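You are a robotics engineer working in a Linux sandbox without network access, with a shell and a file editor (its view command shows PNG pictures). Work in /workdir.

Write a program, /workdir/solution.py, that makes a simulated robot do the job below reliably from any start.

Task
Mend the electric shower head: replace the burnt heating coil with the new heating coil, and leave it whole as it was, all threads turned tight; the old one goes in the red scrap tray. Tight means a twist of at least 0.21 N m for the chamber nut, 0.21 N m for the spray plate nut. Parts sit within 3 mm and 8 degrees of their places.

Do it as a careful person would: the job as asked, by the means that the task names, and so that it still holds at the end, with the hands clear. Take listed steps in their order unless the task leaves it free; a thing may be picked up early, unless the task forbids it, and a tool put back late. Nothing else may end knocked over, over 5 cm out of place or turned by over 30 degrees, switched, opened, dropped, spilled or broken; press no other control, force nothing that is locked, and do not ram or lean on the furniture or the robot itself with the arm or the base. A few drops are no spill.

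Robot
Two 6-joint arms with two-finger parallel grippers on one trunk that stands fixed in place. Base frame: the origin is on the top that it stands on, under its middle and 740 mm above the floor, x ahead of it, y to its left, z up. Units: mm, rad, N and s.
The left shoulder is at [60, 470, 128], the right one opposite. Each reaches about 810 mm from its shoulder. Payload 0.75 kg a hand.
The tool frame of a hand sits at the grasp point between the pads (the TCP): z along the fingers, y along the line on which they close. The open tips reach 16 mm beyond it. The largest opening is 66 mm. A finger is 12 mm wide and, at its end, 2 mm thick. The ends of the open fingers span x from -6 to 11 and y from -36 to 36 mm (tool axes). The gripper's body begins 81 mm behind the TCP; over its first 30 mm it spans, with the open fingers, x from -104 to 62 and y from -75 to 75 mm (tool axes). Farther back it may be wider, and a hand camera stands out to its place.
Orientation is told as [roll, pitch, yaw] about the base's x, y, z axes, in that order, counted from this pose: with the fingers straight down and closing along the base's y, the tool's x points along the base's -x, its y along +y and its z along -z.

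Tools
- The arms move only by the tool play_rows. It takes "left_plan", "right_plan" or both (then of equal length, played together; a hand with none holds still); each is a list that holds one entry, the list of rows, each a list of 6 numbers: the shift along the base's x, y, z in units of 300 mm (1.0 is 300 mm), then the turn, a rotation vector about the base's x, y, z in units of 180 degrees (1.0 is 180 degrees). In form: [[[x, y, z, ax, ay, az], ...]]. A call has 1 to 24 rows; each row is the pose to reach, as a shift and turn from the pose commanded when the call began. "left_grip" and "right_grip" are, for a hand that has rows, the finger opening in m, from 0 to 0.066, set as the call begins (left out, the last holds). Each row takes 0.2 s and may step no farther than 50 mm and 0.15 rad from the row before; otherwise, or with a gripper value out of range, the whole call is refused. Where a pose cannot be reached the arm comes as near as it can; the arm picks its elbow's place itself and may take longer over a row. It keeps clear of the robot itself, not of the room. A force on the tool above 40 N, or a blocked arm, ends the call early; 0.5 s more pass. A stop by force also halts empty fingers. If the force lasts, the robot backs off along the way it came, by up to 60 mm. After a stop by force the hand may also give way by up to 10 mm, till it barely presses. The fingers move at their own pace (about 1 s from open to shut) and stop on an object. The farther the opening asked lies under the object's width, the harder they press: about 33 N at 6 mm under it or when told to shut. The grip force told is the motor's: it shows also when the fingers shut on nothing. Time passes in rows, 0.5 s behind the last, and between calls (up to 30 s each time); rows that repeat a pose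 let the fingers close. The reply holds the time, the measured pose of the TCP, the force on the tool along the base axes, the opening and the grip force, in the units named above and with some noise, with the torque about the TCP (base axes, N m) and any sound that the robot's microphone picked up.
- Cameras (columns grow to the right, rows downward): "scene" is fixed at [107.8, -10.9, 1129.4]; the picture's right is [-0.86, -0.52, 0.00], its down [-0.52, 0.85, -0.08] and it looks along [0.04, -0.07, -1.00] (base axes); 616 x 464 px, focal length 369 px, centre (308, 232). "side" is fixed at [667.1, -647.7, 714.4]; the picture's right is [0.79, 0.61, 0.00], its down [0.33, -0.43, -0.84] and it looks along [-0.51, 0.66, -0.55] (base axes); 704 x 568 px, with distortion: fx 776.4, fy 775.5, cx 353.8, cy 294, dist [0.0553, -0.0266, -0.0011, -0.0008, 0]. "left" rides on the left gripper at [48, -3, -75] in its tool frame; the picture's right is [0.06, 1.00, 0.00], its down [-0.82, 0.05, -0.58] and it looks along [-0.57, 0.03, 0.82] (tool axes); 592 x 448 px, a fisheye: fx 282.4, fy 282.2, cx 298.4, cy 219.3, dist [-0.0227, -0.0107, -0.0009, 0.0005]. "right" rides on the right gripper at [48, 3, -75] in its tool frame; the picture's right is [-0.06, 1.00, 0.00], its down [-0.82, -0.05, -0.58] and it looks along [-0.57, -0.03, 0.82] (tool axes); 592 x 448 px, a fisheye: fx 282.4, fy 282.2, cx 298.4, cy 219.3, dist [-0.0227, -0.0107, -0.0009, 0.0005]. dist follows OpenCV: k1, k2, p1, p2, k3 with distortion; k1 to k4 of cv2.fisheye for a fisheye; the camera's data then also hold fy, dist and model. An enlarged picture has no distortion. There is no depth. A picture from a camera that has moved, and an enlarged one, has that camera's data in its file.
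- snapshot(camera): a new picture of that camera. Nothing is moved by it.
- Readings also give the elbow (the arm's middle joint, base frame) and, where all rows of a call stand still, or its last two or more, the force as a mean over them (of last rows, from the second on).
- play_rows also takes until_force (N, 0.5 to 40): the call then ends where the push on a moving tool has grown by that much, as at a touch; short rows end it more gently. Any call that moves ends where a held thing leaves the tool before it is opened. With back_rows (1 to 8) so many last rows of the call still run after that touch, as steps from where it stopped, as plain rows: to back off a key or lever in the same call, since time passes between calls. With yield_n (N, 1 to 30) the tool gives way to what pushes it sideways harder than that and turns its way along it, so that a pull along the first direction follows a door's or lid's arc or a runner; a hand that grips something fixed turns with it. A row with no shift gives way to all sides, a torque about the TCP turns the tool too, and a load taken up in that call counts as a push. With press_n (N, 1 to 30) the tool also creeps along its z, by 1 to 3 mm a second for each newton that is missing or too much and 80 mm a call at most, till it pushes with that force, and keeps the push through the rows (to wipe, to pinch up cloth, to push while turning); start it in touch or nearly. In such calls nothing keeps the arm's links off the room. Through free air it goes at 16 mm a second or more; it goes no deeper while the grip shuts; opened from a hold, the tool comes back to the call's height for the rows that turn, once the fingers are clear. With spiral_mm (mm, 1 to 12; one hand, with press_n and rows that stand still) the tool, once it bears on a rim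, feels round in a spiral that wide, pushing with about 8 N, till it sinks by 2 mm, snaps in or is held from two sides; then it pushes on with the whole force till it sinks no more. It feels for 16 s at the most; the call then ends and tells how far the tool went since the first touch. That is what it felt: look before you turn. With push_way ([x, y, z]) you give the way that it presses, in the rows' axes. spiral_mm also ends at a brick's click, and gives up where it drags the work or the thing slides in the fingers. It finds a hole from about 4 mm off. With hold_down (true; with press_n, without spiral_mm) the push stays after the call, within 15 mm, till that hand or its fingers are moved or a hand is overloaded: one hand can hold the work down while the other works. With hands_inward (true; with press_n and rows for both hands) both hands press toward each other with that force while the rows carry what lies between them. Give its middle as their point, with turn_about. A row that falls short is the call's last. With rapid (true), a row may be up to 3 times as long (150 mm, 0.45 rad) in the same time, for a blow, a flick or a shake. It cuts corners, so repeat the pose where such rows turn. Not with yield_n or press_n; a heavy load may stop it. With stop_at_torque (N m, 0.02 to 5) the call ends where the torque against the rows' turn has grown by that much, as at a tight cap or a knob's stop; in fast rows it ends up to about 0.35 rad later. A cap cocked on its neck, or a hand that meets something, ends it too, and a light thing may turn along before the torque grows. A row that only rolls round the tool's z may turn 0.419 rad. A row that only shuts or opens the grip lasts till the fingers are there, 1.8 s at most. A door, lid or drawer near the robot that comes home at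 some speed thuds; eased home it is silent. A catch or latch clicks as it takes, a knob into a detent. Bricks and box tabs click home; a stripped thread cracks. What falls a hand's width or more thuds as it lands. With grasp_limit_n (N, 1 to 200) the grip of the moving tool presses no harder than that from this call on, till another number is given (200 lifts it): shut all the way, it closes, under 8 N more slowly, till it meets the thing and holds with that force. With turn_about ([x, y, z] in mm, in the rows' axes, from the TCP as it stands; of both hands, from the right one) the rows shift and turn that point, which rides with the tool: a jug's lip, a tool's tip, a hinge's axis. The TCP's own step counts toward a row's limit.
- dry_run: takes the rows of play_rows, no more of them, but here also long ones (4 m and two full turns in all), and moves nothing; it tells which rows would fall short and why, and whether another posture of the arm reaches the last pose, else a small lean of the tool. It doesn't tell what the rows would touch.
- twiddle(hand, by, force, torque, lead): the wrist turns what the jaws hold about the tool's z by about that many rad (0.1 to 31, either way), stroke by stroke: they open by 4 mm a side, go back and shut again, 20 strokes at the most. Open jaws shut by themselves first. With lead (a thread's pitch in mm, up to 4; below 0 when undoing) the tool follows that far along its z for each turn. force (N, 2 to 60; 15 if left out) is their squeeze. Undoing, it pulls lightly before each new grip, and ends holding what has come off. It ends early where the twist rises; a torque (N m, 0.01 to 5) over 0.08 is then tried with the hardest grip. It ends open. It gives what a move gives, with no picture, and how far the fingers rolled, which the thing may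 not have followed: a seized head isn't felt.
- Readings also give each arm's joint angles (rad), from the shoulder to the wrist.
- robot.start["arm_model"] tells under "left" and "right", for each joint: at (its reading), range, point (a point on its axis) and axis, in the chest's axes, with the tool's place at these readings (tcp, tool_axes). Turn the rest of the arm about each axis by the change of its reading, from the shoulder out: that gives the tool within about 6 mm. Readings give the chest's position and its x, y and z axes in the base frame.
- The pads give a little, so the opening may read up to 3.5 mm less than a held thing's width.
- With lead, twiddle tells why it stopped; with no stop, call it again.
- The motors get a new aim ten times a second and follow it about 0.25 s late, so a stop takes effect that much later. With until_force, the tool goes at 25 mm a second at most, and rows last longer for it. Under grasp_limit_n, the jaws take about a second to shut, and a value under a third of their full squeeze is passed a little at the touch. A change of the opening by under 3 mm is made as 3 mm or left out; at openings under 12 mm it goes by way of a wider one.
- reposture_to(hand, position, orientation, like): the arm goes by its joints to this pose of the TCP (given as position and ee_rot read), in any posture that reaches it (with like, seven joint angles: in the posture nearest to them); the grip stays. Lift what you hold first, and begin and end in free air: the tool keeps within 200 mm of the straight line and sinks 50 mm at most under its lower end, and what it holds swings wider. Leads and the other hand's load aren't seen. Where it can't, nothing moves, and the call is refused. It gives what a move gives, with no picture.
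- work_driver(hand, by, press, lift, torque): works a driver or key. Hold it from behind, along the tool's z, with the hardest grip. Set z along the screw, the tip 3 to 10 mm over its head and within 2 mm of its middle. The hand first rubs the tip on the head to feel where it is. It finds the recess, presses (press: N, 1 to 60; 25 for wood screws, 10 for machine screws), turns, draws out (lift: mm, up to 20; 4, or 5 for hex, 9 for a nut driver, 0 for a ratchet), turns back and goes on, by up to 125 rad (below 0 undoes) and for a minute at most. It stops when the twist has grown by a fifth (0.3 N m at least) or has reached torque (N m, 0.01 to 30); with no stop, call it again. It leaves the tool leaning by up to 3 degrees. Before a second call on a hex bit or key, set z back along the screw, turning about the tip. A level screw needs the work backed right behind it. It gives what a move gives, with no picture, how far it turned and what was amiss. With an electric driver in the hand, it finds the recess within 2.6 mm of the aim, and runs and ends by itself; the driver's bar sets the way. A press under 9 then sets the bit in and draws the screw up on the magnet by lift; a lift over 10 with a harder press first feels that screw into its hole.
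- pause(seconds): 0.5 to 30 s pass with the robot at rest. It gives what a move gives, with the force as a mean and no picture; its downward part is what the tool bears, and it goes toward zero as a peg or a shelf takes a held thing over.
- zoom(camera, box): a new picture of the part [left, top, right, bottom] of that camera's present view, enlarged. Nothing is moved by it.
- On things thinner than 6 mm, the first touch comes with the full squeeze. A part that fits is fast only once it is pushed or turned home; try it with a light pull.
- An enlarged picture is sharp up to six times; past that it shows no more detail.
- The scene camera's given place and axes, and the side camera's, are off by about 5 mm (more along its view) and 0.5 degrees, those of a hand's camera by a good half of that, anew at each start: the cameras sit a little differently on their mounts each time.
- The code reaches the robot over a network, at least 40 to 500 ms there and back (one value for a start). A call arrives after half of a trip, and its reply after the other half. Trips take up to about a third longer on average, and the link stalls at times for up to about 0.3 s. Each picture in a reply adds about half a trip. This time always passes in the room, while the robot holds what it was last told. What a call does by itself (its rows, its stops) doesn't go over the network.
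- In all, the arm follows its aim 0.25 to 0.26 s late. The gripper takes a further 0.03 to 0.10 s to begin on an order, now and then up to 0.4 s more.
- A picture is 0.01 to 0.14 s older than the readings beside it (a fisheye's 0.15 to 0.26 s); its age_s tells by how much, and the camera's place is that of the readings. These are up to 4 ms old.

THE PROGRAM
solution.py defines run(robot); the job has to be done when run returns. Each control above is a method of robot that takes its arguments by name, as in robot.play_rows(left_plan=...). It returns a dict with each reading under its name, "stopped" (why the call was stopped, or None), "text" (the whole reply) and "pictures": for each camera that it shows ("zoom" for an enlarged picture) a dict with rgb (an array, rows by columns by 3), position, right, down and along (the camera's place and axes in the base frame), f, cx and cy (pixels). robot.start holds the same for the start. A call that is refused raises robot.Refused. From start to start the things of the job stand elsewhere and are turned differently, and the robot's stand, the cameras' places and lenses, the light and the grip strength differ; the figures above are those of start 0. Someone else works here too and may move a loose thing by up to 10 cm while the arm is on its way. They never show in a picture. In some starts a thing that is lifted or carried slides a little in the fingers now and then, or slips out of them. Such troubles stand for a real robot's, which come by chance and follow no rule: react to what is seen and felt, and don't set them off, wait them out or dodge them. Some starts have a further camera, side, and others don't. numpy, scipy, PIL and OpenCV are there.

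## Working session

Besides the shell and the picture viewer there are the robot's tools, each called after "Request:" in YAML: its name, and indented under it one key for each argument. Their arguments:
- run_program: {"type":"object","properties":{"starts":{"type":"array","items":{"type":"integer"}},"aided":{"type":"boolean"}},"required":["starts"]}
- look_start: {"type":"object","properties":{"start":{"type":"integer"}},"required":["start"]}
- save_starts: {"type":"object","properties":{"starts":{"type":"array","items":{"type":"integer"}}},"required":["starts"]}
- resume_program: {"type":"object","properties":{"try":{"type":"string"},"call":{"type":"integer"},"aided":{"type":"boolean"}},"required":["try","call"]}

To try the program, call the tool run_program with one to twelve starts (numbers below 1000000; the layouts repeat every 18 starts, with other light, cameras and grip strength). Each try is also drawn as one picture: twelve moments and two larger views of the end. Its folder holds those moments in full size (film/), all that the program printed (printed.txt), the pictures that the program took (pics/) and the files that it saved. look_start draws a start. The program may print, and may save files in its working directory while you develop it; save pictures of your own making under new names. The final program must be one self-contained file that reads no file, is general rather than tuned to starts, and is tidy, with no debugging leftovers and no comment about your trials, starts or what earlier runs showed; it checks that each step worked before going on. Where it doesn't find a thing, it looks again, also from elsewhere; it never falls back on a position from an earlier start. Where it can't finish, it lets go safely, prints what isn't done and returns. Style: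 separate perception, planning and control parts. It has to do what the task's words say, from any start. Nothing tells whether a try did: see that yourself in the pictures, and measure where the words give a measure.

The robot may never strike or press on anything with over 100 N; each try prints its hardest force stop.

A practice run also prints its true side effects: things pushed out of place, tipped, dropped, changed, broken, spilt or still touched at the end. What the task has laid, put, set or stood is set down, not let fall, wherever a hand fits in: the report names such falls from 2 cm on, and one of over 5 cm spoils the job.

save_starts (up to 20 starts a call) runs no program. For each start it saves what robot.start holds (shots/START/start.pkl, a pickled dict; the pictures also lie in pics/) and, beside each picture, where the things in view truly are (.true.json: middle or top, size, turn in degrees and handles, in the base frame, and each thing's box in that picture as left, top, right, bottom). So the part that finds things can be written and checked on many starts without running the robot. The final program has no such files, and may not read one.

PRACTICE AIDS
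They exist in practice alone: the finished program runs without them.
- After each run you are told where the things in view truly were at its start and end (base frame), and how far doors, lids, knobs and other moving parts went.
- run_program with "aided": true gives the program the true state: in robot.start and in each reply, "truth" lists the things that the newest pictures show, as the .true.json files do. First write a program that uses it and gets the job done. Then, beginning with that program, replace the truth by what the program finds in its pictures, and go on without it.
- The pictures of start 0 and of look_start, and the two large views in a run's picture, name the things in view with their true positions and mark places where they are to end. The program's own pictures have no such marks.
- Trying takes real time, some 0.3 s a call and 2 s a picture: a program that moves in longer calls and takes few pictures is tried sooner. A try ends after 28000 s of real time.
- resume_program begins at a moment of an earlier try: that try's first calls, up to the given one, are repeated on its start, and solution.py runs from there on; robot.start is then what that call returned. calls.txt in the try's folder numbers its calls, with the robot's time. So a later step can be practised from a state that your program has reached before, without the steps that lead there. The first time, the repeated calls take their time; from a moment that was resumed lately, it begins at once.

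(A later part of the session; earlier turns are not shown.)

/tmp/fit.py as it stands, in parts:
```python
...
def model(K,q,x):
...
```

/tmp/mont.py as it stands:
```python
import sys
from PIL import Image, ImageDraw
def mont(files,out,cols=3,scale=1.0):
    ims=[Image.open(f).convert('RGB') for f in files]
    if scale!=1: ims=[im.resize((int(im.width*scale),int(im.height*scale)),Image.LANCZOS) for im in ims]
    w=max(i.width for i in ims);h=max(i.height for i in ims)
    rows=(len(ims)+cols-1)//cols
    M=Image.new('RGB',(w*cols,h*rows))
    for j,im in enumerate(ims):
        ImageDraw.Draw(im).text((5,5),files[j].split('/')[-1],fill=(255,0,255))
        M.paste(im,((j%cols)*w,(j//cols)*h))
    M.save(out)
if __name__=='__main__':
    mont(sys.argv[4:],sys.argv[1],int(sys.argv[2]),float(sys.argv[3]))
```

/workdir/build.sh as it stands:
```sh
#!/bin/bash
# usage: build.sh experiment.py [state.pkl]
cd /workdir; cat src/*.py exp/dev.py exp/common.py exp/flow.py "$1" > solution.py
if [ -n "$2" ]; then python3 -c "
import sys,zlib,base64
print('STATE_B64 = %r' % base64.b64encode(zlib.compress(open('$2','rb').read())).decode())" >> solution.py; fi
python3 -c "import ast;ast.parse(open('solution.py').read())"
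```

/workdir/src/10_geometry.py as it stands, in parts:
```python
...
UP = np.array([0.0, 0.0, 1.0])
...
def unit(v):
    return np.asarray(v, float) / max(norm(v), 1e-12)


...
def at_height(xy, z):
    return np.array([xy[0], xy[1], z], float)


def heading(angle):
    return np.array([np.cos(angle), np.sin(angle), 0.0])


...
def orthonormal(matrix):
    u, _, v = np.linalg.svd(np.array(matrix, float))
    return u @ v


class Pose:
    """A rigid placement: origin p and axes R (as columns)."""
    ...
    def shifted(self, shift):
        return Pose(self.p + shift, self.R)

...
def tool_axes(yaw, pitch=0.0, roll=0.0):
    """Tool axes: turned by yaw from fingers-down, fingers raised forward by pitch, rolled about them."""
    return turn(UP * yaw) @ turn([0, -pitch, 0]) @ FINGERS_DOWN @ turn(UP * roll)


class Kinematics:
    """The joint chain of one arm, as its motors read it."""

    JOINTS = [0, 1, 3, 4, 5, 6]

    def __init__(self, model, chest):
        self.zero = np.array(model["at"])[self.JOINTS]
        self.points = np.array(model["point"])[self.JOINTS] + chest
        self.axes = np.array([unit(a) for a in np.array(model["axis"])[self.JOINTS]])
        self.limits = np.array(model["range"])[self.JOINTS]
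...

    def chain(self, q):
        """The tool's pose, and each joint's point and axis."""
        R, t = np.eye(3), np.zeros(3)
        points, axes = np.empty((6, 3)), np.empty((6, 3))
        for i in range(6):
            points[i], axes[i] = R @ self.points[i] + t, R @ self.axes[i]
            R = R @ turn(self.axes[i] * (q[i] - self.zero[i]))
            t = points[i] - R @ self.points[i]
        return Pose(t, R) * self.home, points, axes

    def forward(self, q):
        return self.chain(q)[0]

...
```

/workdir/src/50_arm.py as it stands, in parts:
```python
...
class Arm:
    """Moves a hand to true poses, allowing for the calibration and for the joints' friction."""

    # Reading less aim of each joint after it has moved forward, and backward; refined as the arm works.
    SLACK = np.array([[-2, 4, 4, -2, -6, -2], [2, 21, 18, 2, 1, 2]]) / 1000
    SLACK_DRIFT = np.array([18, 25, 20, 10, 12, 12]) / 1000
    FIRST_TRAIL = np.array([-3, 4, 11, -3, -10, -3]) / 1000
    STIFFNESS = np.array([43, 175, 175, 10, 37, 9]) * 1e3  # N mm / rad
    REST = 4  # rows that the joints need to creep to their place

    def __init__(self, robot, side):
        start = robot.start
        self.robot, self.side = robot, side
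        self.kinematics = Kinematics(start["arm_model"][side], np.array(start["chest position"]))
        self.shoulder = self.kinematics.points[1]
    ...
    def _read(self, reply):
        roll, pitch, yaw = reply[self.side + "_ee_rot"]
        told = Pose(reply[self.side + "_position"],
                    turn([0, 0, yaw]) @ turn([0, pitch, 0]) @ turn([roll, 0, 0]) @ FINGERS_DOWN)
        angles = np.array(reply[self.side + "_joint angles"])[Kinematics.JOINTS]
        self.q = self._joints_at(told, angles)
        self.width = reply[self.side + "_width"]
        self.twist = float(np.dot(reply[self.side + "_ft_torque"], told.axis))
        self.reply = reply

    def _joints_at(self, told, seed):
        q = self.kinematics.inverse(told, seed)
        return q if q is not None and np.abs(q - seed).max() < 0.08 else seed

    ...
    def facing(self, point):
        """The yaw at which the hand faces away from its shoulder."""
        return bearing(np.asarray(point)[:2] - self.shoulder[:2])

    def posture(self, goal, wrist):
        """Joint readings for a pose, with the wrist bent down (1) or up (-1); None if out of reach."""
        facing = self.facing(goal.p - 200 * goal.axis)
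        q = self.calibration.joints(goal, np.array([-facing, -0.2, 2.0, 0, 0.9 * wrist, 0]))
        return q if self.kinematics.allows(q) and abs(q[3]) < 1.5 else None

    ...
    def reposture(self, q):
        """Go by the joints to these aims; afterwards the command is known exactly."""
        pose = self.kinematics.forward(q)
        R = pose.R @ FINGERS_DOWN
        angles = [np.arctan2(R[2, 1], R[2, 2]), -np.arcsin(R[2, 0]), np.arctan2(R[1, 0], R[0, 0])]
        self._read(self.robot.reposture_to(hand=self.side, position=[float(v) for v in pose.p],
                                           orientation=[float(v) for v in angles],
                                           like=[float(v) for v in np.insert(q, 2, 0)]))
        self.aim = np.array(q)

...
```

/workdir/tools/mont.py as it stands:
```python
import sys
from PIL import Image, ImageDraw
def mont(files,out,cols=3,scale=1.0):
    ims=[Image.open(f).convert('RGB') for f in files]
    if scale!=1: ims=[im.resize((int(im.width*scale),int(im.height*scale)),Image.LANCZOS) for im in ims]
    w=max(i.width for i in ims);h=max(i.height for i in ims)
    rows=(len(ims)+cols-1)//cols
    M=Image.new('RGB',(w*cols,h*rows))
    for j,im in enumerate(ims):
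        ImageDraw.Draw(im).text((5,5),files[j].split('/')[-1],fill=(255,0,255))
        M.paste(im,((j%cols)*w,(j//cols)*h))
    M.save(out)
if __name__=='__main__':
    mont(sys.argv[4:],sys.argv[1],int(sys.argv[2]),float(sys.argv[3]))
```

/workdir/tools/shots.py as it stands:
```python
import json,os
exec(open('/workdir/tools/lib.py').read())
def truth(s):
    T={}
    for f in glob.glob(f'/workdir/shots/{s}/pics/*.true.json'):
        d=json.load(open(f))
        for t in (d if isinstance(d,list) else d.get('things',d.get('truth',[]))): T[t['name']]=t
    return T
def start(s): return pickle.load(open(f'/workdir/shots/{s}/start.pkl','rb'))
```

```bash
cd /workdir && python3 - <<'E'
s=open('src/10_geometry.py').read()
old=s[s.index('    """The joint chain of one arm'):s.index('    def chain(self, q):')]
new='''    """The joint chain of one arm. In both arms, the first and last joint count anticlockwise from above."""

    JOINTS = [0, 1, 3, 4, 5, 6]

    def __init__(self, model, chest):
        self.home = Pose(np.array(model["tcp"]) + chest, orthonormal(model["tool_axes"]).T)
        self.points = np.array(model["point"])[self.JOINTS] + chest
        axes = np.array([unit(a) for a in np.array(model["axis"])[self.JOINTS]])
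        forearm = self.points[4] - self.points[3]
        self.signs = np.sign([axes[0] @ UP, 1, 1, axes[3] @ forearm, 1, -axes[5] @ self.home.axis])
        self.axes = axes * self.signs[:, None]
        self.zero = self.angles(model["at"])
        self.limits = np.sort(np.array(model["range"])[self.JOINTS] * self.signs[:, None])

    def angles(self, told):
        """The six joint angles among the seven that the robot tells."""
        return np.array(told)[self.JOINTS] * self.signs

'''
s=s.replace(old,new); open('src/10_geometry.py','w').write(s)
s=open('src/50_arm.py').read()
s=s.replace('''        angles = np.array(reply[self.side + "_joint angles"])[Kinematics.JOINTS]
        self.q = self._joints_at(told, angles)''','''        self.q = self._joints_at(told, self.kinematics.angles(reply[self.side + "_joint angles"]))''')
s=s.replace('np.insert(q, 2, 0)','np.insert(q * self.kinematics.signs, 2, 0)').replace('np.array([-facing,','np.array([facing,')
s=s.replace('FIRST_TRAIL = np.array([-3, 4, 11, -3, -10, -3])','FIRST_TRAIL = np.array([0, 4, 11, 0, -10, 0])')
open('src/50_arm.py','w').write(s)
s=open('exp/flow.py').read(); s=s.replace('q[0]=-g','q[0]=g'); open('exp/flow.py','w').write(s)
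E
./build.sh exp/e14.py; python3 - <<'E'
exec(open('/workdir/tools/shots.py').read())
class R: pass
r=R(); r.start=start(2)
for side,sg in (('right',-1),('left',1)):
    a=Arm(r,side); c=np.array([170,-10*sg,0.]); b=a.facing(c)+np.pi; print(a.kinematics.signs)
    g=Pose(at_height(c+96*heading(b),36),tool_axes(b+np.pi,np.radians(60))); q=a.posture(g,-1); print(q)
    q0=a.posture(Pose(at_height(a.shoulder+240*heading(a.facing(c)),300),tool_axes(a.facing(c),0,-0.3)),1); print(q0)
    q1=a.posture(g.shifted(UP*70+25*heading(b)),-1); print(q1,[a.kinematics.forward(x).p.round() for x in np.linspace(q0,q1,5)])
    g=Pose(at_height(c,192),tool_axes(a.facing(c),np.radians(82))); q1=a.posture(g,-1); print(q1,[a.kinematics.forward(x).p.round() for x in np.linspace(q0,q1,5)])
    print(a.posture(Pose(at_height(c,62),tool_axes(a.facing(c),np.radians(30))),1), a.posture(Pose(np.array([220,230*sg,42]),tool_axes(a.facing([220,230*sg]),np.radians(25))),1))
E
```

```text
[ 1.  1.  1.  1.  1. -1.]
[ 1.35  0.17  2.58  0.   -0.66  0.  ]
[ 1.35 -0.37  1.7  -0.    1.81  0.3 ]
[ 1.35 -0.18  2.62  0.   -0.34  0.  ] [array([ 114., -236.,  300.]), array([ 130., -165.,  227.]), array([ 141., -118.,  167.]), array([145., -99., 126.]), array([ 143., -108.,  106.])]
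[ 1.35  0.05  2.27  0.   -0.61  0.  ] [array([ 114., -236.,  300.]), array([ 138., -129.,  243.]), array([157., -48., 207.]), array([168.,  -0., 190.]), array([170.,  10., 192.])]
[ 1.35  0.29  1.86 -0.    0.47  0.  ] [ 0.98 -0.23  2.58 -0.    0.36  0.  ]
[-1.  1.  1. -1.  1.  1.]
[-1.35  0.17  2.58  0.   -0.66 -0.  ]
[-1.35 -0.37  1.7  -0.    1.81  0.3 ]
[-1.35 -0.18  2.62  0.   -0.34 -0.  ] [array([114., 236., 300.]), array([130., 164., 227.]), array([141., 118., 167.]), array([145.,  99., 126.]), array([143., 108., 106.])]
[-1.35  0.05  2.27  0.   -0.61 -0.  ] [array([114., 236., 300.]), array([138., 129., 243.]), array([157.,  48., 207.]), array([168.,   0., 191.]), array([170., -10., 192.])]
[-1.35  0.29  1.87  0.    0.47 -0.  ] [-0.98 -0.23  2.58  0.    0.36 -0.  ]
```

Request:
run_program:
  starts: [0,2,3,4,8]
  aided: true

```text
start 0: the program ran to its end; ended at 339 s after 216 calls; force stops 0; side effects: shower body is still touched; picture: runs/023_start0/film.png
truly, at the start (base frame, mm): shower head body middle [205.0, 53.0, 64.0], turned 88.0 degrees; spreader bowl middle [228.0, 52.0, 74.0], turned 88.0 degrees; spray plate middle [228.0, 52.0, 103.0], turned 88.0 degrees; new heating coil middle [232.0, 243.0, 29.0], turned 145.0 degrees; spray plate nut middle [228.0, 52.0, 123.0], turned 88.0 degrees; scrap tray top [21.0, 266.0, 4.0], turned 100.0 degrees; spare coil board middle [210.0, 250.0, 5.0], turned 123.0 degrees; red scrap tray middle [21.0, 266.0, 13.0], turned 100.0 degrees
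truly, at the end (base frame, mm): shower head body middle [189.0, 11.0, 64.0], turned 16.0 degrees; heating chamber middle [195.0, -11.0, 47.0], turned 16.0 degrees; spreader bowl middle [218.0, -195.0, 28.0], turned 2.0 degrees; spray plate middle [98.0, -254.0, 13.0], turned 23.0 degrees; new heating coil middle [232.0, 243.0, 29.0], turned 145.0 degrees; chamber nut middle [195.0, -11.0, 78.0], turned 16.0 degrees; spray plate nut middle [220.0, -308.0, 7.0], turned 30.0 degrees; scrap tray top [21.0, 266.0, 4.0], turned 100.0 degrees; spare coil board middle [210.0, 250.0, 5.0], turned 123.0 degrees; red scrap tray middle [21.0, 266.0, 13.0], turned 100.0 degrees; shower head leaflet middle [-201.0, 55.0, 133.0], turned 83.0 degrees
solution.py", line 617, in run
    experiment(REC)
    ~~~~~~~~~~^^^^^
  File "solution.py", line 792, in experiment
    if nut: undo(W,P,name,z,8 if z>100 else 7)
            ~~~~^^^^^^^^^^^^^^^^^^^^^^^^^^^^^^
  File "solution.py", line 724, in undo
    tag('nut '+name); c=txy(name)
                        ~~~^^^^^^
  File "solution.py", line 683, in txy
    def txy(name): return at_height(T(name)['centre'],0)
                                    ~^^^^^^
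  File "solution.py", line 682, in T
    def T(name): return REC.truth[name]
                        ~~~~~~~~~^^^^^^
KeyError: 'chamber nut'

start 2: the program ran to its end; ended at 348 s after 220 calls; force stops 0; side effects: shower body is still touched; picture: runs/023_start2/film.png
truly, at the start (base frame, mm): shower head body middle [157.0, 13.0, 64.0], turned -75.0 degrees; spreader bowl middle [135.0, 7.0, 74.0], turned -75.0 degrees; spray plate middle [135.0, 7.0, 103.0], turned -75.0 degrees; new heating coil middle [30.0, -317.0, 17.0], turned 170.0 degrees; spray plate nut middle [135.0, 7.0, 123.0], turned -75.0 degrees; scrap tray top [234.0, -273.0, 4.0], turned -101.0 degrees; red scrap tray middle [234.0, -273.0, 13.0], turned -101.0 degrees; shower head leaflet middle [442.0, -99.0, 133.0], turned -91.0 degrees; spare coil board middle [71.0, -230.0, 5.0], turned -108.0 degrees
truly, at the end (base frame, mm): shower head body middle [155.0, -14.0, 64.0], turned 167.0 degrees; heating chamber middle [160.0, 8.0, 47.0], turned 167.0 degrees; spreader bowl middle [217.0, 194.0, 28.0], turned -176.0 degrees; spray plate middle [97.0, 255.0, 13.0], turned 165.0 degrees; new heating coil middle [30.0, -317.0, 17.0], turned 170.0 degrees; chamber nut middle [160.0, 8.0, 78.0], turned 167.0 degrees; spray plate nut middle [218.0, 307.0, 7.0], turned -118.0 degrees; scrap tray top [234.0, -273.0, 4.0], turned -101.0 degrees; spare coil board middle [71.0, -230.0, 5.0], turned -108.0 degrees; red scrap tray middle [234.0, -273.0, 13.0], turned -101.0 degrees; shower head leaflet middle [442.0, -99.0, 133.0], turned -91.0 degrees
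solution.py", line 617, in run
    experiment(REC)
    ~~~~~~~~~~^^^^^
  File "solution.py", line 792, in experiment
    if nut: undo(W,P,name,z,8 if z>100 else 7)
            ~~~~^^^^^^^^^^^^^^^^^^^^^^^^^^^^^^
  File "solution.py", line 724, in undo
    tag('nut '+name); c=txy(name)
                        ~~~^^^^^^
  File "solution.py", line 683, in txy
    def txy(name): return at_height(T(name)['centre'],0)
                                    ~^^^^^^
  File "solution.py", line 682, in T
    def T(name): return REC.truth[name]
                        ~~~~~~~~~^^^^^^
KeyError: 'chamber nut'

start 3: the program ran to its end; ended at 364 s after 223 calls; force stops 0; side effects: shower body is still touched; picture: runs/023_start3/film.png
truly, at the start (base frame, mm): shower head body middle [66.0, 145.0, 64.0], turned -103.0 degrees; spreader bowl middle [44.0, 150.0, 74.0], turned -103.0 degrees; spray plate middle [44.0, 150.0, 103.0], turned -103.0 degrees; new heating coil middle [74.0, -270.0, 29.0], turned -75.0 degrees; spray plate nut middle [44.0, 150.0, 123.0], turned -103.0 degrees; scrap tray top [235.0, -245.0, 4.0], turned -95.0 degrees; red scrap tray middle [235.0, -245.0, 13.0], turned -95.0 degrees; shower head leaflet middle [452.0, 7.0, 133.0], turned -79.0 degrees
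truly, at the end (base frame, mm): shower head body middle [156.0, -15.0, 64.0], turned 169.0 degrees; heating chamber middle [160.0, 8.0, 47.0], turned 169.0 degrees; spreader bowl middle [216.0, 196.0, 28.0], turned -173.0 degrees; spray plate middle [96.0, 256.0, 13.0], turned 167.0 degrees; new heating coil middle [74.0, -270.0, 29.0], turned -75.0 degrees; chamber nut middle [160.0, 8.0, 78.0], turned 169.0 degrees; spray plate nut middle [218.0, 307.0, 7.0], turned -111.0 degrees; scrap tray top [235.0, -245.0, 4.0], turned -95.0 degrees; spare coil board middle [63.0, -224.0, 5.0], turned -112.0 degrees; red scrap tray middle [235.0, -245.0, 13.0], turned -95.0 degrees; shower head leaflet middle [452.0, 7.0, 133.0], turned -79.0 degrees
solution.py", line 617, in run
    experiment(REC)
    ~~~~~~~~~~^^^^^
  File "solution.py", line 792, in experiment
    if nut: undo(W,P,name,z,8 if z>100 else 7)
            ~~~~^^^^^^^^^^^^^^^^^^^^^^^^^^^^^^
  File "solution.py", line 724, in undo
    tag('nut '+name); c=txy(name)
                        ~~~^^^^^^
  File "solution.py", line 683, in txy
    def txy(name): return at_height(T(name)['centre'],0)
                                    ~^^^^^^
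  File "solution.py", line 682, in T
    def T(name): return REC.truth[name]
                        ~~~~~~~~~^^^^^^
KeyError: 'chamber nut'

start 4: the program ran to its end; ended at 377 s after 222 calls; force stops 0; side effects: shower body is still touched; picture: runs/023_start4/film.png
truly, at the start (base frame, mm): shower head body middle [165.0, 115.0, 64.0], turned -56.0 degrees; spreader bowl middle [146.0, 102.0, 74.0], turned -56.0 degrees; spray plate middle [146.0, 102.0, 103.0], turned -56.0 degrees; new heating coil middle [59.0, -136.0, 29.0], turned -122.0 degrees; spray plate nut middle [146.0, 102.0, 123.0], turned -56.0 degrees; scrap tray top [222.0, -216.0, 4.0], turned -87.0 degrees; shower head leaflet middle [412.0, -14.0, 133.0], turned -87.0 degrees; red scrap tray middle [222.0, -216.0, 13.0], turned -87.0 degrees; spare coil board middle [83.0, -172.0, 5.0], turned -107.0 degrees
truly, at the end (base frame, mm): shower head body middle [149.0, -15.0, 65.0], turned 170.0 degrees; spreader bowl middle [153.0, 7.0, 79.0], turned 171.0 degrees; spray plate middle [94.0, 255.0, 13.0], turned 168.0 degrees; new heating coil middle [52.0, -137.0, 29.0], turned -123.0 degrees; spray plate nut middle [215.0, 308.0, 7.0], turned -106.0 degrees; scrap tray top [222.0, -216.0, 4.0], turned -87.0 degrees; spare coil board middle [83.0, -172.0, 5.0], turned -107.0 degrees; red scrap tray middle [222.0, -216.0, 13.0], turned -87.0 degrees; shower head leaflet middle [412.0, -14.0, 133.0], turned -87.0 degrees
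solution.py", line 617, in run
    experiment(REC)
    ~~~~~~~~~~^^^^^
  File "solution.py", line 792, in experiment
    if nut: undo(W,P,name,z,8 if z>100 else 7)
            ~~~~^^^^^^^^^^^^^^^^^^^^^^^^^^^^^^
  File "solution.py", line 724, in undo
    tag('nut '+name); c=txy(name)
                        ~~~^^^^^^
  File "solution.py", line 683, in txy
    def txy(name): return at_height(T(name)['centre'],0)
                                    ~^^^^^^
  File "solution.py", line 682, in T
    def T(name): return REC.truth[name]
                        ~~~~~~~~~^^^^^^
KeyError: 'chamber nut'

start 8: the program ran to its end; ended at 423 s after 224 calls; force stops 0; side effects: shower body is still touched; picture: runs/023_start8/film.png
truly, at the start (base frame, mm): shower head body middle [177.0, 107.0, 64.0], turned -63.0 degrees; spreader bowl middle [157.0, 96.0, 74.0], turned -63.0 degrees; spray plate middle [157.0, 96.0, 103.0], turned -63.0 degrees; new heating coil middle [17.0, -149.0, 25.0], turned 35.0 degrees; spray plate nut middle [157.0, 96.0, 123.0], turned -63.0 degrees; scrap tray top [251.0, -237.0, 4.0], turned -81.0 degrees; shower head leaflet middle [460.0, 94.0, 133.0], turned -75.0 degrees; red scrap tray middle [251.0, -237.0, 13.0], turned -81.0 degrees; spare coil board middle [59.0, -224.0, 5.0], turned -111.0 degrees
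truly, at the end (base frame, mm): shower head body middle [156.0, -11.0, 64.0], turned 169.0 degrees; heating chamber middle [160.0, 11.0, 47.0], turned 169.0 degrees; spreader bowl middle [216.0, 194.0, 28.0], turned -171.0 degrees; spray plate middle [96.0, 253.0, 13.0], turned 146.0 degrees; new heating coil middle [17.0, -149.0, 25.0], turned 35.0 degrees; chamber nut middle [160.0, 11.0, 78.0], turned 169.0 degrees; spray plate nut middle [215.0, 310.0, 7.0], turned -117.0 degrees; scrap tray top [251.0, -237.0, 4.0], turned -81.0 degrees; spare coil board middle [59.0, -224.0, 5.0], turned -111.0 degrees; red scrap tray middle [251.0, -237.0, 13.0], turned -81.0 degrees; shower head leaflet middle [460.0, 94.0, 133.0], turned -75.0 degrees
solution.py", line 617, in run
    experiment(REC)
    ~~~~~~~~~~^^^^^
  File "solution.py", line 792, in experiment
    if nut: undo(W,P,name,z,8 if z>100 else 7)
            ~~~~^^^^^^^^^^^^^^^^^^^^^^^^^^^^^^
  File "solution.py", line 724, in undo
    tag('nut '+name); c=txy(name)
                        ~~~^^^^^^
  File "solution.py", line 683, in txy
    def txy(name): return at_height(T(name)['centre'],0)
                                    ~^^^^^^
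  File "solution.py", line 682, in T
    def T(name): return REC.truth[name]
                        ~~~~~~~~~^^^^^^
KeyError: 'chamber nut'
```

```bash
cd /workdir; grep -v "^\[[0-9]* [0-9]*s\] [0-9][0-9] \[" runs/023_start3/trace.txt | cut -c1-250 | head -60
```

```text
[35 45s]   reach [ 43.97 149.89 135.5 ] [ 0.52 -0.6  -0.25] [ 0.52 -0.6  -0.25] True True 1
[40 57s] carried [160.08   9.59 142.04] w 28.9 F [-2.41 11.74 -9.68] T [-0.15 -0.13  0.02] q6 -1.080 lean 0.62 body [160.4  10.6] -101 tilt 1 z 6.0 (0 old)
[45 64s] set body [161.4   9.6] -101 tilt 0 z 0.0 (0 old)
[92 128s] swung True [ 1.29 -0.2   2.62 -0.12 -0.28 -0.11] [ 1.31 -0.2   2.63 -0.08 -0.3  -0.08]
[96 134s]   reach [143.07 -84.66  36.  ] [-2.31  2.37  0.92] [-1.09 -0.77 -1.25] True True 2
[99 136s] pipe held [143.41 -86.67  34.57] w 26.3 F [ 1.46  5.64 -1.97] T [ 0.22 -0.02 -0.01] q6 -0.017 lean 59.42 [ 1.31  0.15  2.6  -0.04 -0.61 -0.02] body [161.8   9.5] -102 tilt 0 z 0.0 (0 old)
[99 136s] == stash held
[106 150s]   reach [161.    9.  135.5] [-1.21  1.03 -1.36] [-0.41 -0.18 -0.25] True True 3
[119 161s] breakaway 26/0.16/169 27/0.17/169 24/0.12/169 19/0.08/169 18/0.10/169 18/0.10/169 20/0.08/169 7/0.05/169 10/0.04/169 8/0.02/169 10/0.05/169 28.1
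[120 165s] stroke True [161.7    8.72 134.95] [161.41   7.92 135.34] w 28.1 F [-0.7  5.4  0.6] T [ 0.22  0.34 -0.01] q6 2.791 lean 0.53 117.0 body [160.4   8.6] -101 tilt 0 z 0.0 (0 old)
[126 177s] stroke True [161.9    8.21 134.47] [161.3    7.81 135.07] w 27.8 F [-2.3 10.5  0.1] T [-0.31  0.01 -0.01] q6 2.791 lean 1.02 118.0 body [160.4   7.6] -101 tilt 0 z 0.0 (0 old)
[133 192s] stroke True [160.37   9.71 133.79] [161.68   9.9  134.58] w 27.8 F [ 0.8 -3.7  0.9] T [-0.21  0.27 -0.05] q6 2.789 lean 0.92 119.0 body [160.4   7.6] -101 tilt 0 z 0.0 (0 old)
[139 204s] stroke True [161.1    8.23 134.53] [161.4    7.8  135.27] w 27.8 F [0.5 0.9 6.1] T [ 0.19  0.14 -0.04] q6 2.787 lean 0.83 120.0 body [160.4   7.6] -101 tilt 0 z 0.0 (0 old)
[146 218s] stroke True [160.38   9.03 133.06] [160.68   9.61 133.68] w 27.8 F [-0.2  3.3 -1.3] T [-0.33 -0.03 -0.07] q6 2.786 lean 1.07 121.0 body [160.4   8.6] -101 tilt 0 z 0.0 (0 old)
[152 230s] stroke True [160.9    7.8  135.98] [161.01   7.3  136.87] w 27.8 F [-1.2 10.2  0.4] T [-0.09  0.28 -0.01] q6 2.785 lean 0.83 121.0 body [160.4   7.6] -101 tilt 0 z 0.0 (0 old)
[158 243s] stroke True [161.3    7.42 136.24] [160.8    7.52 136.64] w 28.1 F [ 1.3 -5.5  2.8] T [0.13 0.02 0.  ] q6 2.792 lean 0.93 122.0 body [160.4   7.6] -101 tilt 0 z 0.0 (0 old)
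[165 257s] stroke True [161.21   6.81 136.94] [161.02   6.11 137.24] w 28.1 F [ 1.7 -0.2  1.6] T [0.23 0.06 0.03] q6 2.791 lean 0.71 122.0 body [160.4   7.6] -101 tilt 0 z 0.0 (0 old)
[173 270s] hold spray plate nut [160.2    9.1  142.21] w 28.9 F [ 2.17 -6.48  0.29] T [ 0.13 -0.06 -0.03] q6 -0.042 lean 0.24
[175 272s] lifted body [160.4   7.6] -101 tilt 0 z 0.0 (0 old) ([158.0, 8.0, 148.0], -140.0, 0, [141.0, 155.0], 0)
[177 274s] up body [160.4   7.6] -101 tilt 0 z 0.0 (0 old) ([159.0, 7.0, 163.0], -140.0, 0, [156.0, 170.0], 0)
[180 284s] put [215.41 309.22  19.39] w 28.1 F [-2.1   2.86 12.93] T [0.16 0.08 0.02] q6 -0.040 lean 0.11
[183 288s] ([218.0, 307.0, 7.0], -111.0, 0, [0.0, 14.0], 0)
[193 307s]   reach [160.    7.  123.5] [-2.14 -0.32  3.72] [ 0.45  0.49 -0.16] True True 6
[195 310s] hold spray plate [160.44   7.99 124.05] w 38.1 F [-0.68  5.99 -0.4 ] T [-0.17 -0.11 -0.02] q6 -0.039 lean 0.52
[197 313s] lifted body [160.4   7.6] -101 tilt 0 z 0.0 (0 old) ([160.0, 8.0, 116.0], 170.0, 0, [103.0, 130.0], 0)
[199 316s] up body [160.4   7.6] -101 tilt 0 z 0.0 (0 old) ([158.0, 8.0, 159.0], 169.0, 0, [145.0, 173.0], 0)
[202 325s] put [ 95.66 255.9   34.11] w 37.7 F [-1.13 -0.46  8.72] T [ 0.22 -0.01 -0.03] q6 -0.049 lean 0.11
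[205 329s] ([96.0, 256.0, 13.0], 167.0, 0, [0.0, 26.0], 0)
[211 341s]   reach [160.    7.  107.5] [-2.5   0.9  -1.35] [-0.01 -0.62  0.36] True True 2
[213 344s] hold spreader bowl [160.7    5.67 107.86] w 26.6 F [-0.77  4.23  0.44] T [-0.11 -0.12  0.03] q6 -0.045 lean 0.67
[215 347s] lifted body [160.4   7.6] -101 tilt 0 z 0.0 (0 old) ([160.0, 9.0, 87.0], 169.0, 0, [59.0, 115.0], 0)
[217 351s] up body [160.4   7.6] -101 tilt 0 z 0.0 (0 old) ([159.0, 7.0, 176.0], 169.0, 0, [148.0, 204.0], 0)
[220 359s] put [216.2  194.7   61.21] w 26.6 F [-0.31 -0.44 10.12] T [ 0.2   0.17 -0.03] q6 -0.040 lean 0.20
[223 363s] ([216.0, 196.0, 28.0], -173.0, 0, [0.0, 55.0], 0)
[223 363s] Traceback (most recent call last):
  File "solution.py", line 617, in run
    experiment(REC)
    ~~~~~~~~~~^^^^^
  File "solution.py", line 792, in experiment
    if nut: undo(W,P,name,z,8 if z>100 else 7)
            ~~~~^^^^^^^^^^^^^^^^^^^^^^^^^^^^^^
  File "solution.py", line 724, in undo
    tag('nut '+name); c=txy(name)
                        ~~~^^^^^^
  File "solution.py", line 683, in txy
    def txy(name): return at_height(T(name)['centre'],0)
                                    ~^^^^^^
  File "solution.py", line 682, in T
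    def T(name): return REC.truth[name]
                        ~~~~~~~~~^^^^^^
KeyError: 'chamber nut'
```

```bash
cd /workdir && for s in 0 2 4 8; do echo == $s; grep -E "<play|breakaway|pipe held|set body|swung|lifted" runs/023_start$s/trace.txt | cut -c1-260; done
```

```text
== 0
[47 62s] set body [195.3 -11.1] 106 tilt 0 z 0.0 (0 old)
[94 124s] swung True [-1.31 -0.18  2.61 -0.09 -0.36 -0.01] [-1.3  -0.19  2.61 -0.1  -0.36 -0.03]
[100 131s] pipe held [169.17  80.82  34.32] w 26.3 F [ 0.63 -1.44  2.35] T [ 0.13  0.08 -0.03] q6 -0.020 lean 60.04 [-1.3   0.17  2.57 -0.09 -0.68 -0.02] body [195.  -11.2] 105 tilt 0 z 0.0 (0 old)
[120 155s] breakaway 21/0.12/15 20/0.18/15 14/0.09/16 16/0.14/16 13/0.08/16 10/0.07/16 9/0.06/16 11/0.03/16 5/0.05/16 10/0.04/16 12/0.07/16 27.9
[170 254s] lifted body [195.3 -11.1] 106 tilt 0 z 0.0 (0 old) ([195.0, -10.0, 149.0], 59.0, 0, [142.0, 157.0], 0)
[190 290s] lifted body [195.3 -11.1] 106 tilt 0 z 0.0 (0 old) ([195.0, -12.0, 120.0], 15.0, 1, [106.0, 133.0], 0)
[208 323s] lifted body [195.3 -11.1] 106 tilt 0 z 0.0 (0 old) ([195.0, -12.0, 86.0], 16.0, 1, [58.0, 114.0], 0)
== 2
[49 68s] set body [160.8   8.5] -102 tilt 0 z 0.0 (0 old)
[95 128s] swung True [ 1.31 -0.2   2.62  0.06 -0.26 -0.08] [ 1.32 -0.22  2.64  0.09 -0.27 -0.04]
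[101 135s] pipe held [142.1  -84.53  37.39] w 26.3 F [0.33 1.45 3.66] T [-0.18  0.01 -0.09] q6 -0.033 lean 60.47 [ 1.32  0.14  2.6   0.09 -0.61 -0.03] body [161.2   8.4] -103 tilt 0 z 0.0 (0 old)
[123 163s] breakaway 16/0.15/167 17/0.17/167 9/0.17/167 13/0.10/167 13/0.09/167 11/0.12/167 11/0.09/167 7/0.03/167 5/0.04/167 13/0.03/167 10/0.02/167 28.6
[174 262s] lifted body [160.2   8.4] -103 tilt 0 z 0.0 (0 old) ([159.0, 8.0, 145.0], -152.0, 1, [138.0, 152.0], 0)
[195 299s] lifted body [160.2   8.4] -103 tilt 0 z 0.0 (0 old) ([159.0, 9.0, 116.0], 168.0, 1, [102.0, 130.0], 0)
[212 332s] lifted body [160.2   8.4] -103 tilt 0 z 0.0 (0 old) ([160.0, 9.0, 84.0], 167.0, 0, [56.0, 112.0], 0)
== 4
[46 71s] set body [160.8   9.5] -102 tilt 0 z 0.0 (0 old)
[93 138s] swung True [ 1.36 -0.21  2.63  0.06 -0.35 -0.02] [ 1.36 -0.21  2.63  0.08 -0.36  0.  ]
[102 151s] pipe held [143.2  -79.1   39.13] w 26.2 F [ 2.23 -1.12 11.36] T [ 0.07  0.37 -0.15] q6 -0.017 lean 59.81 [ 1.36  0.15  2.58  0.1  -0.66 -0.02] body [160.4   9.6] -101 tilt 0 z 0.0 (0 old)
[121 176s] breakaway 21/0.16/169 21/0.14/169 22/0.10/169 17/0.10/169 20/0.12/169 19/0.12/169 15/0.08/169 15/0.06/169 14/0.05/169 12/0.02/169 11/0.05/169 28.5
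[172 280s] lifted body [156.4   6.6] -101 tilt 3 z -4.0 (0 old) ([156.0, 3.0, 147.0], -142.0, 3, [139.0, 156.0], 0)
[194 321s] lifted body [154.    7.7] -100 tilt 3 z -4.0 (0 old) ([152.0, 5.0, 120.0], 170.0, 4, [104.0, 137.0], 0)
[213 358s] lifted body [153.    7.7] -100 tilt 3 z -4.0 (0 old) ([152.0, 7.0, 88.0], 170.0, 4, [56.0, 119.0], 0)
[214 362s]   <play_rows> stopped in row 14 (left hand): the held thing left the tool; the commanded pose is now the measured one ['stopped in row 14 (left hand): the held thing left the tool; the commanded pose is now the measured one']
== 8
[48 84s] set body [160.4  11.6] -101 tilt 0 z 0.0 (0 old)
[94 159s] swung True [ 1.33 -0.21  2.62 -0.16 -0.29 -0.15] [ 1.33 -0.21  2.62 -0.07 -0.3  -0.08]
[102 171s] pipe held [142.14 -81.83  37.4 ] w 26.3 F [0.96 3.46 3.2 ] T [-0.3   0.08  0.04] q6 -0.018 lean 60.14 [ 1.33  0.15  2.59 -0.02 -0.62 -0.02] body [160.4  11.6] -101 tilt 0 z 0.0 (0 old)
[120 198s] breakaway 21/0.14/169 22/0.14/169 19/0.13/169 13/0.11/169 18/0.12/169 17/0.09/169 13/0.07/169 9/0.08/169 12/0.06/169 8/0.03/169 9/0.05/169 28.6
[176 322s] lifted body [159.4  11.6] -101 tilt 0 z 0.0 (0 old) ([158.0, 10.0, 151.0], -145.0, 0, [144.0, 158.0], 0)
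[196 364s] lifted body [159.4  11.6] -101 tilt 0 z 0.0 (0 old) ([160.0, 10.0, 121.0], 149.0, 1, [107.0, 135.0], 0)
[215 403s] lifted body [160.4  11.6] -101 tilt 0 z 0.0 (0 old) ([160.0, 11.0, 89.0], 172.0, 1, [61.0, 117.0], 0)
```

```bash
cd /workdir && grep -v "^\[[0-9]* [0-9]*s\] [0-9][0-9] \[" runs/023_start4/trace.txt | cut -c1-220 | sed -n '4,32p' | grep -v breakaway; python3 tools/mont.py v/m.png 3 1 $(ls runs/023_start4/pics/*.png | tail -22 | head -22 | grep -E "(09[0-9]|10[0-9])_right") runs/023_start8/pics/0{4,5,8,9}*_{left,right}.png 2>/dev/null; ls runs/023_start4/pics/*.png | xargs -n1 basename | tr '\n' ' '
```

```text
[93 138s] swung True [ 1.36 -0.21  2.63  0.06 -0.35 -0.02] [ 1.36 -0.21  2.63  0.08 -0.36  0.  ]
[99 148s]   reach [140.82 -84.4   36.  ] [1.92 2.66 9.34] [3.23 5.17 6.06] True False 4
[102 151s] pipe held [143.2  -79.1   39.13] w 26.2 F [ 2.23 -1.12 11.36] T [ 0.07  0.37 -0.15] q6 -0.017 lean 59.81 [ 1.36  0.15  2.58  0.1  -0.66 -0.02] body [160.4   9.6] -101 tilt 0 z 0.0 (0 old)
[102 151s] == stash held
[108 163s]   reach [160.    9.  135.5] [-0.82 -1.1   1.56] [-0.43  0.11 -0.55] True True 2
[122 179s] stroke True [159.37   9.31 134.86] [159.87   9.32 135.53] w 28.5 F [-0.8  2.8  5.2] T [-0.11 -0.27 -0.06] q6 2.787 lean 0.26 117.0 body [159.4   9.6] -101 tilt 1 z -1.0 (0 old)
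[128 192s] stroke True [159.36   9.   136.74] [159.37   8.   137.43] w 27.7 F [-1.2  7.5 -0.4] T [-0.33 -0.27 -0.01] q6 2.784 lean 0.45 118.0 body [159.4   9.6] -101 tilt 1 z -1.0 (0 old)
[133 203s] stroke True [158.27   8.49 136.46] [159.27   7.9  137.03] w 27.7 F [-0.5  1.5  2.8] T [ 0.04 -0.3  -0.03] q6 2.787 lean 0.56 119.0 body [159.4   8.6] -101 tilt 1 z -2.0 (0 old)
[138 213s] stroke True [158.06   8.4  136.24] [159.37   8.1  136.63] w 27.7 F [-0.6  0.9  2.6] T [-0.02 -0.31 -0.05] q6 2.788 lean 0.62 120.0 body [159.4   8.6] -101 tilt 1 z -2.0 (0 old)
[143 224s] stroke True [157.67   7.79 135.97] [158.78   7.   136.34] w 27.7 F [ 0.2 -2.2  3.2] T [ 0.11 -0.33 -0.05] q6 2.786 lean 0.56 121.0 body [158.4   8.6] -101 tilt 2 z -2.0 (0 old)
[150 238s] stroke True [156.99   6.38 136.88] [157.78   6.21 137.03] w 27.7 F [-0.1  8.6 -0.7] T [-0.15 -0.29 -0.07] q6 2.787 lean 0.54 122.0 body [158.4   8.6] -101 tilt 2 z -2.0 (0 old)
[156 251s] stroke True [156.08   6.49 135.46] [157.59   5.89 136.04] w 27.7 F [ 1.4 -3.2  3.7] T [-0.19  0.   -0.03] q6 2.793 lean 0.74 123.0 body [157.4   7.6] -101 tilt 2 z -3.0 (0 old)
[162 264s] stroke True [156.71   4.07 136.5 ] [156.03   2.47 137.41] w 27.7 F [-1.9  8.   0.1] T [-0.2   0.02  0.01] q6 2.789 lean 0.29 124.0 body [156.4   6.6] -101 tilt 3 z -4.0 (0 old)
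[170 278s] hold spray plate nut [156.02   2.22 142.83] w 29.3 F [-0.2   0.92  0.01] T [ 0.   -0.06 -0.03] q6 -0.007 lean 0.75
[172 280s] lifted body [156.4   6.6] -101 tilt 3 z -4.0 (0 old) ([156.0, 3.0, 147.0], -142.0, 3, [139.0, 156.0], 0)
[174 282s] up body [156.4   6.6] -101 tilt 3 z -4.0 (0 old) ([156.0, 4.0, 162.0], -142.0, 4, [154.0, 170.0], 0)
[178 293s] put [215.71 308.52  19.23] w 29.3 F [-1.59  1.92  9.94] T [-0.24 -0.13  0.04] q6 0.063 lean 0.26
[181 298s] ([215.0, 308.0, 7.0], -106.0, 0, [0.0, 14.0], 0)
[190 316s]   reach [155.    4.  123.5] [0.83 0.15 0.  ] [ 0.52  0.45 -0.09] True True 5
[192 319s] hold spray plate [153.02   4.27 123.18] w 37.6 F [ 1.11 -1.8   4.03] T [ 0.14 -0.02 -0.02] q6 0.061 lean 0.34
[194 321s] lifted body [154.    7.7] -100 tilt 3 z -4.0 (0 old) ([152.0, 5.0, 120.0], 170.0, 4, [104.0, 137.0], 0)
[196 324s] up body [154.4   7.6] -101 tilt 3 z -4.0 (0 old) ([151.0, 4.0, 162.0], 170.0, 3, [146.0, 179.0], 0)
[199 333s] put [ 95.15 254.18  33.24] w 37.6 F [-0.05 -0.04  5.76] T [ 0.1   0.12 -0.06] q6 0.053 lean 0.35
[202 338s] ([94.0, 255.0, 13.0], 168.0, 0, [0.0, 26.0], 0)
[209 352s]   reach [153.    6.  107.5] [ 1.95 -0.78 -0.69] [ 0.23 -0.38 -0.3 ] True True 3
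[211 356s] hold spreader bowl [152.72   5.8  107.  ] w 26.2 F [1.01 0.83 6.39] T [0.24 0.09 0.02] q6 0.057 lean 0.85
[213 358s] lifted body [153.    7.7] -100 tilt 3 z -4.0 (0 old) ([152.0, 7.0, 88.0], 170.0, 4, [56.0, 119.0], 0)
[214 362s]   <play_rows> stopped in row 14 (left hand): the held thing left the tool; the commanded pose is now the measured one ['stopped in row 14 (left hand): the held thing left the tool; the commanded pose is now th
000_left.png 000_right.png 000_scene.png 000_side.png 007_scene.png 012_left.png 016_left.png 021_left.png 026_left.png 030_left.png 033_left.png 037_left.png 039_left.png 057_left.png 062_left.png 070_right.png 075_right.png 080_right.png 085_right.png 088_right.png 092_right.png 095_right.png 100_right.png 104_zoom.png 106_zoom.png 108_zoom.png 117_right.png 125_right.png 129_zoom.png 206_left.png 208_zoom.png 216_zoom.png 221_zoom.png 230_left.png 233_zoom.png 239_zoom.png 244_zoom.png 251_left.png 254_zoom.png 261_zoom.png 
```

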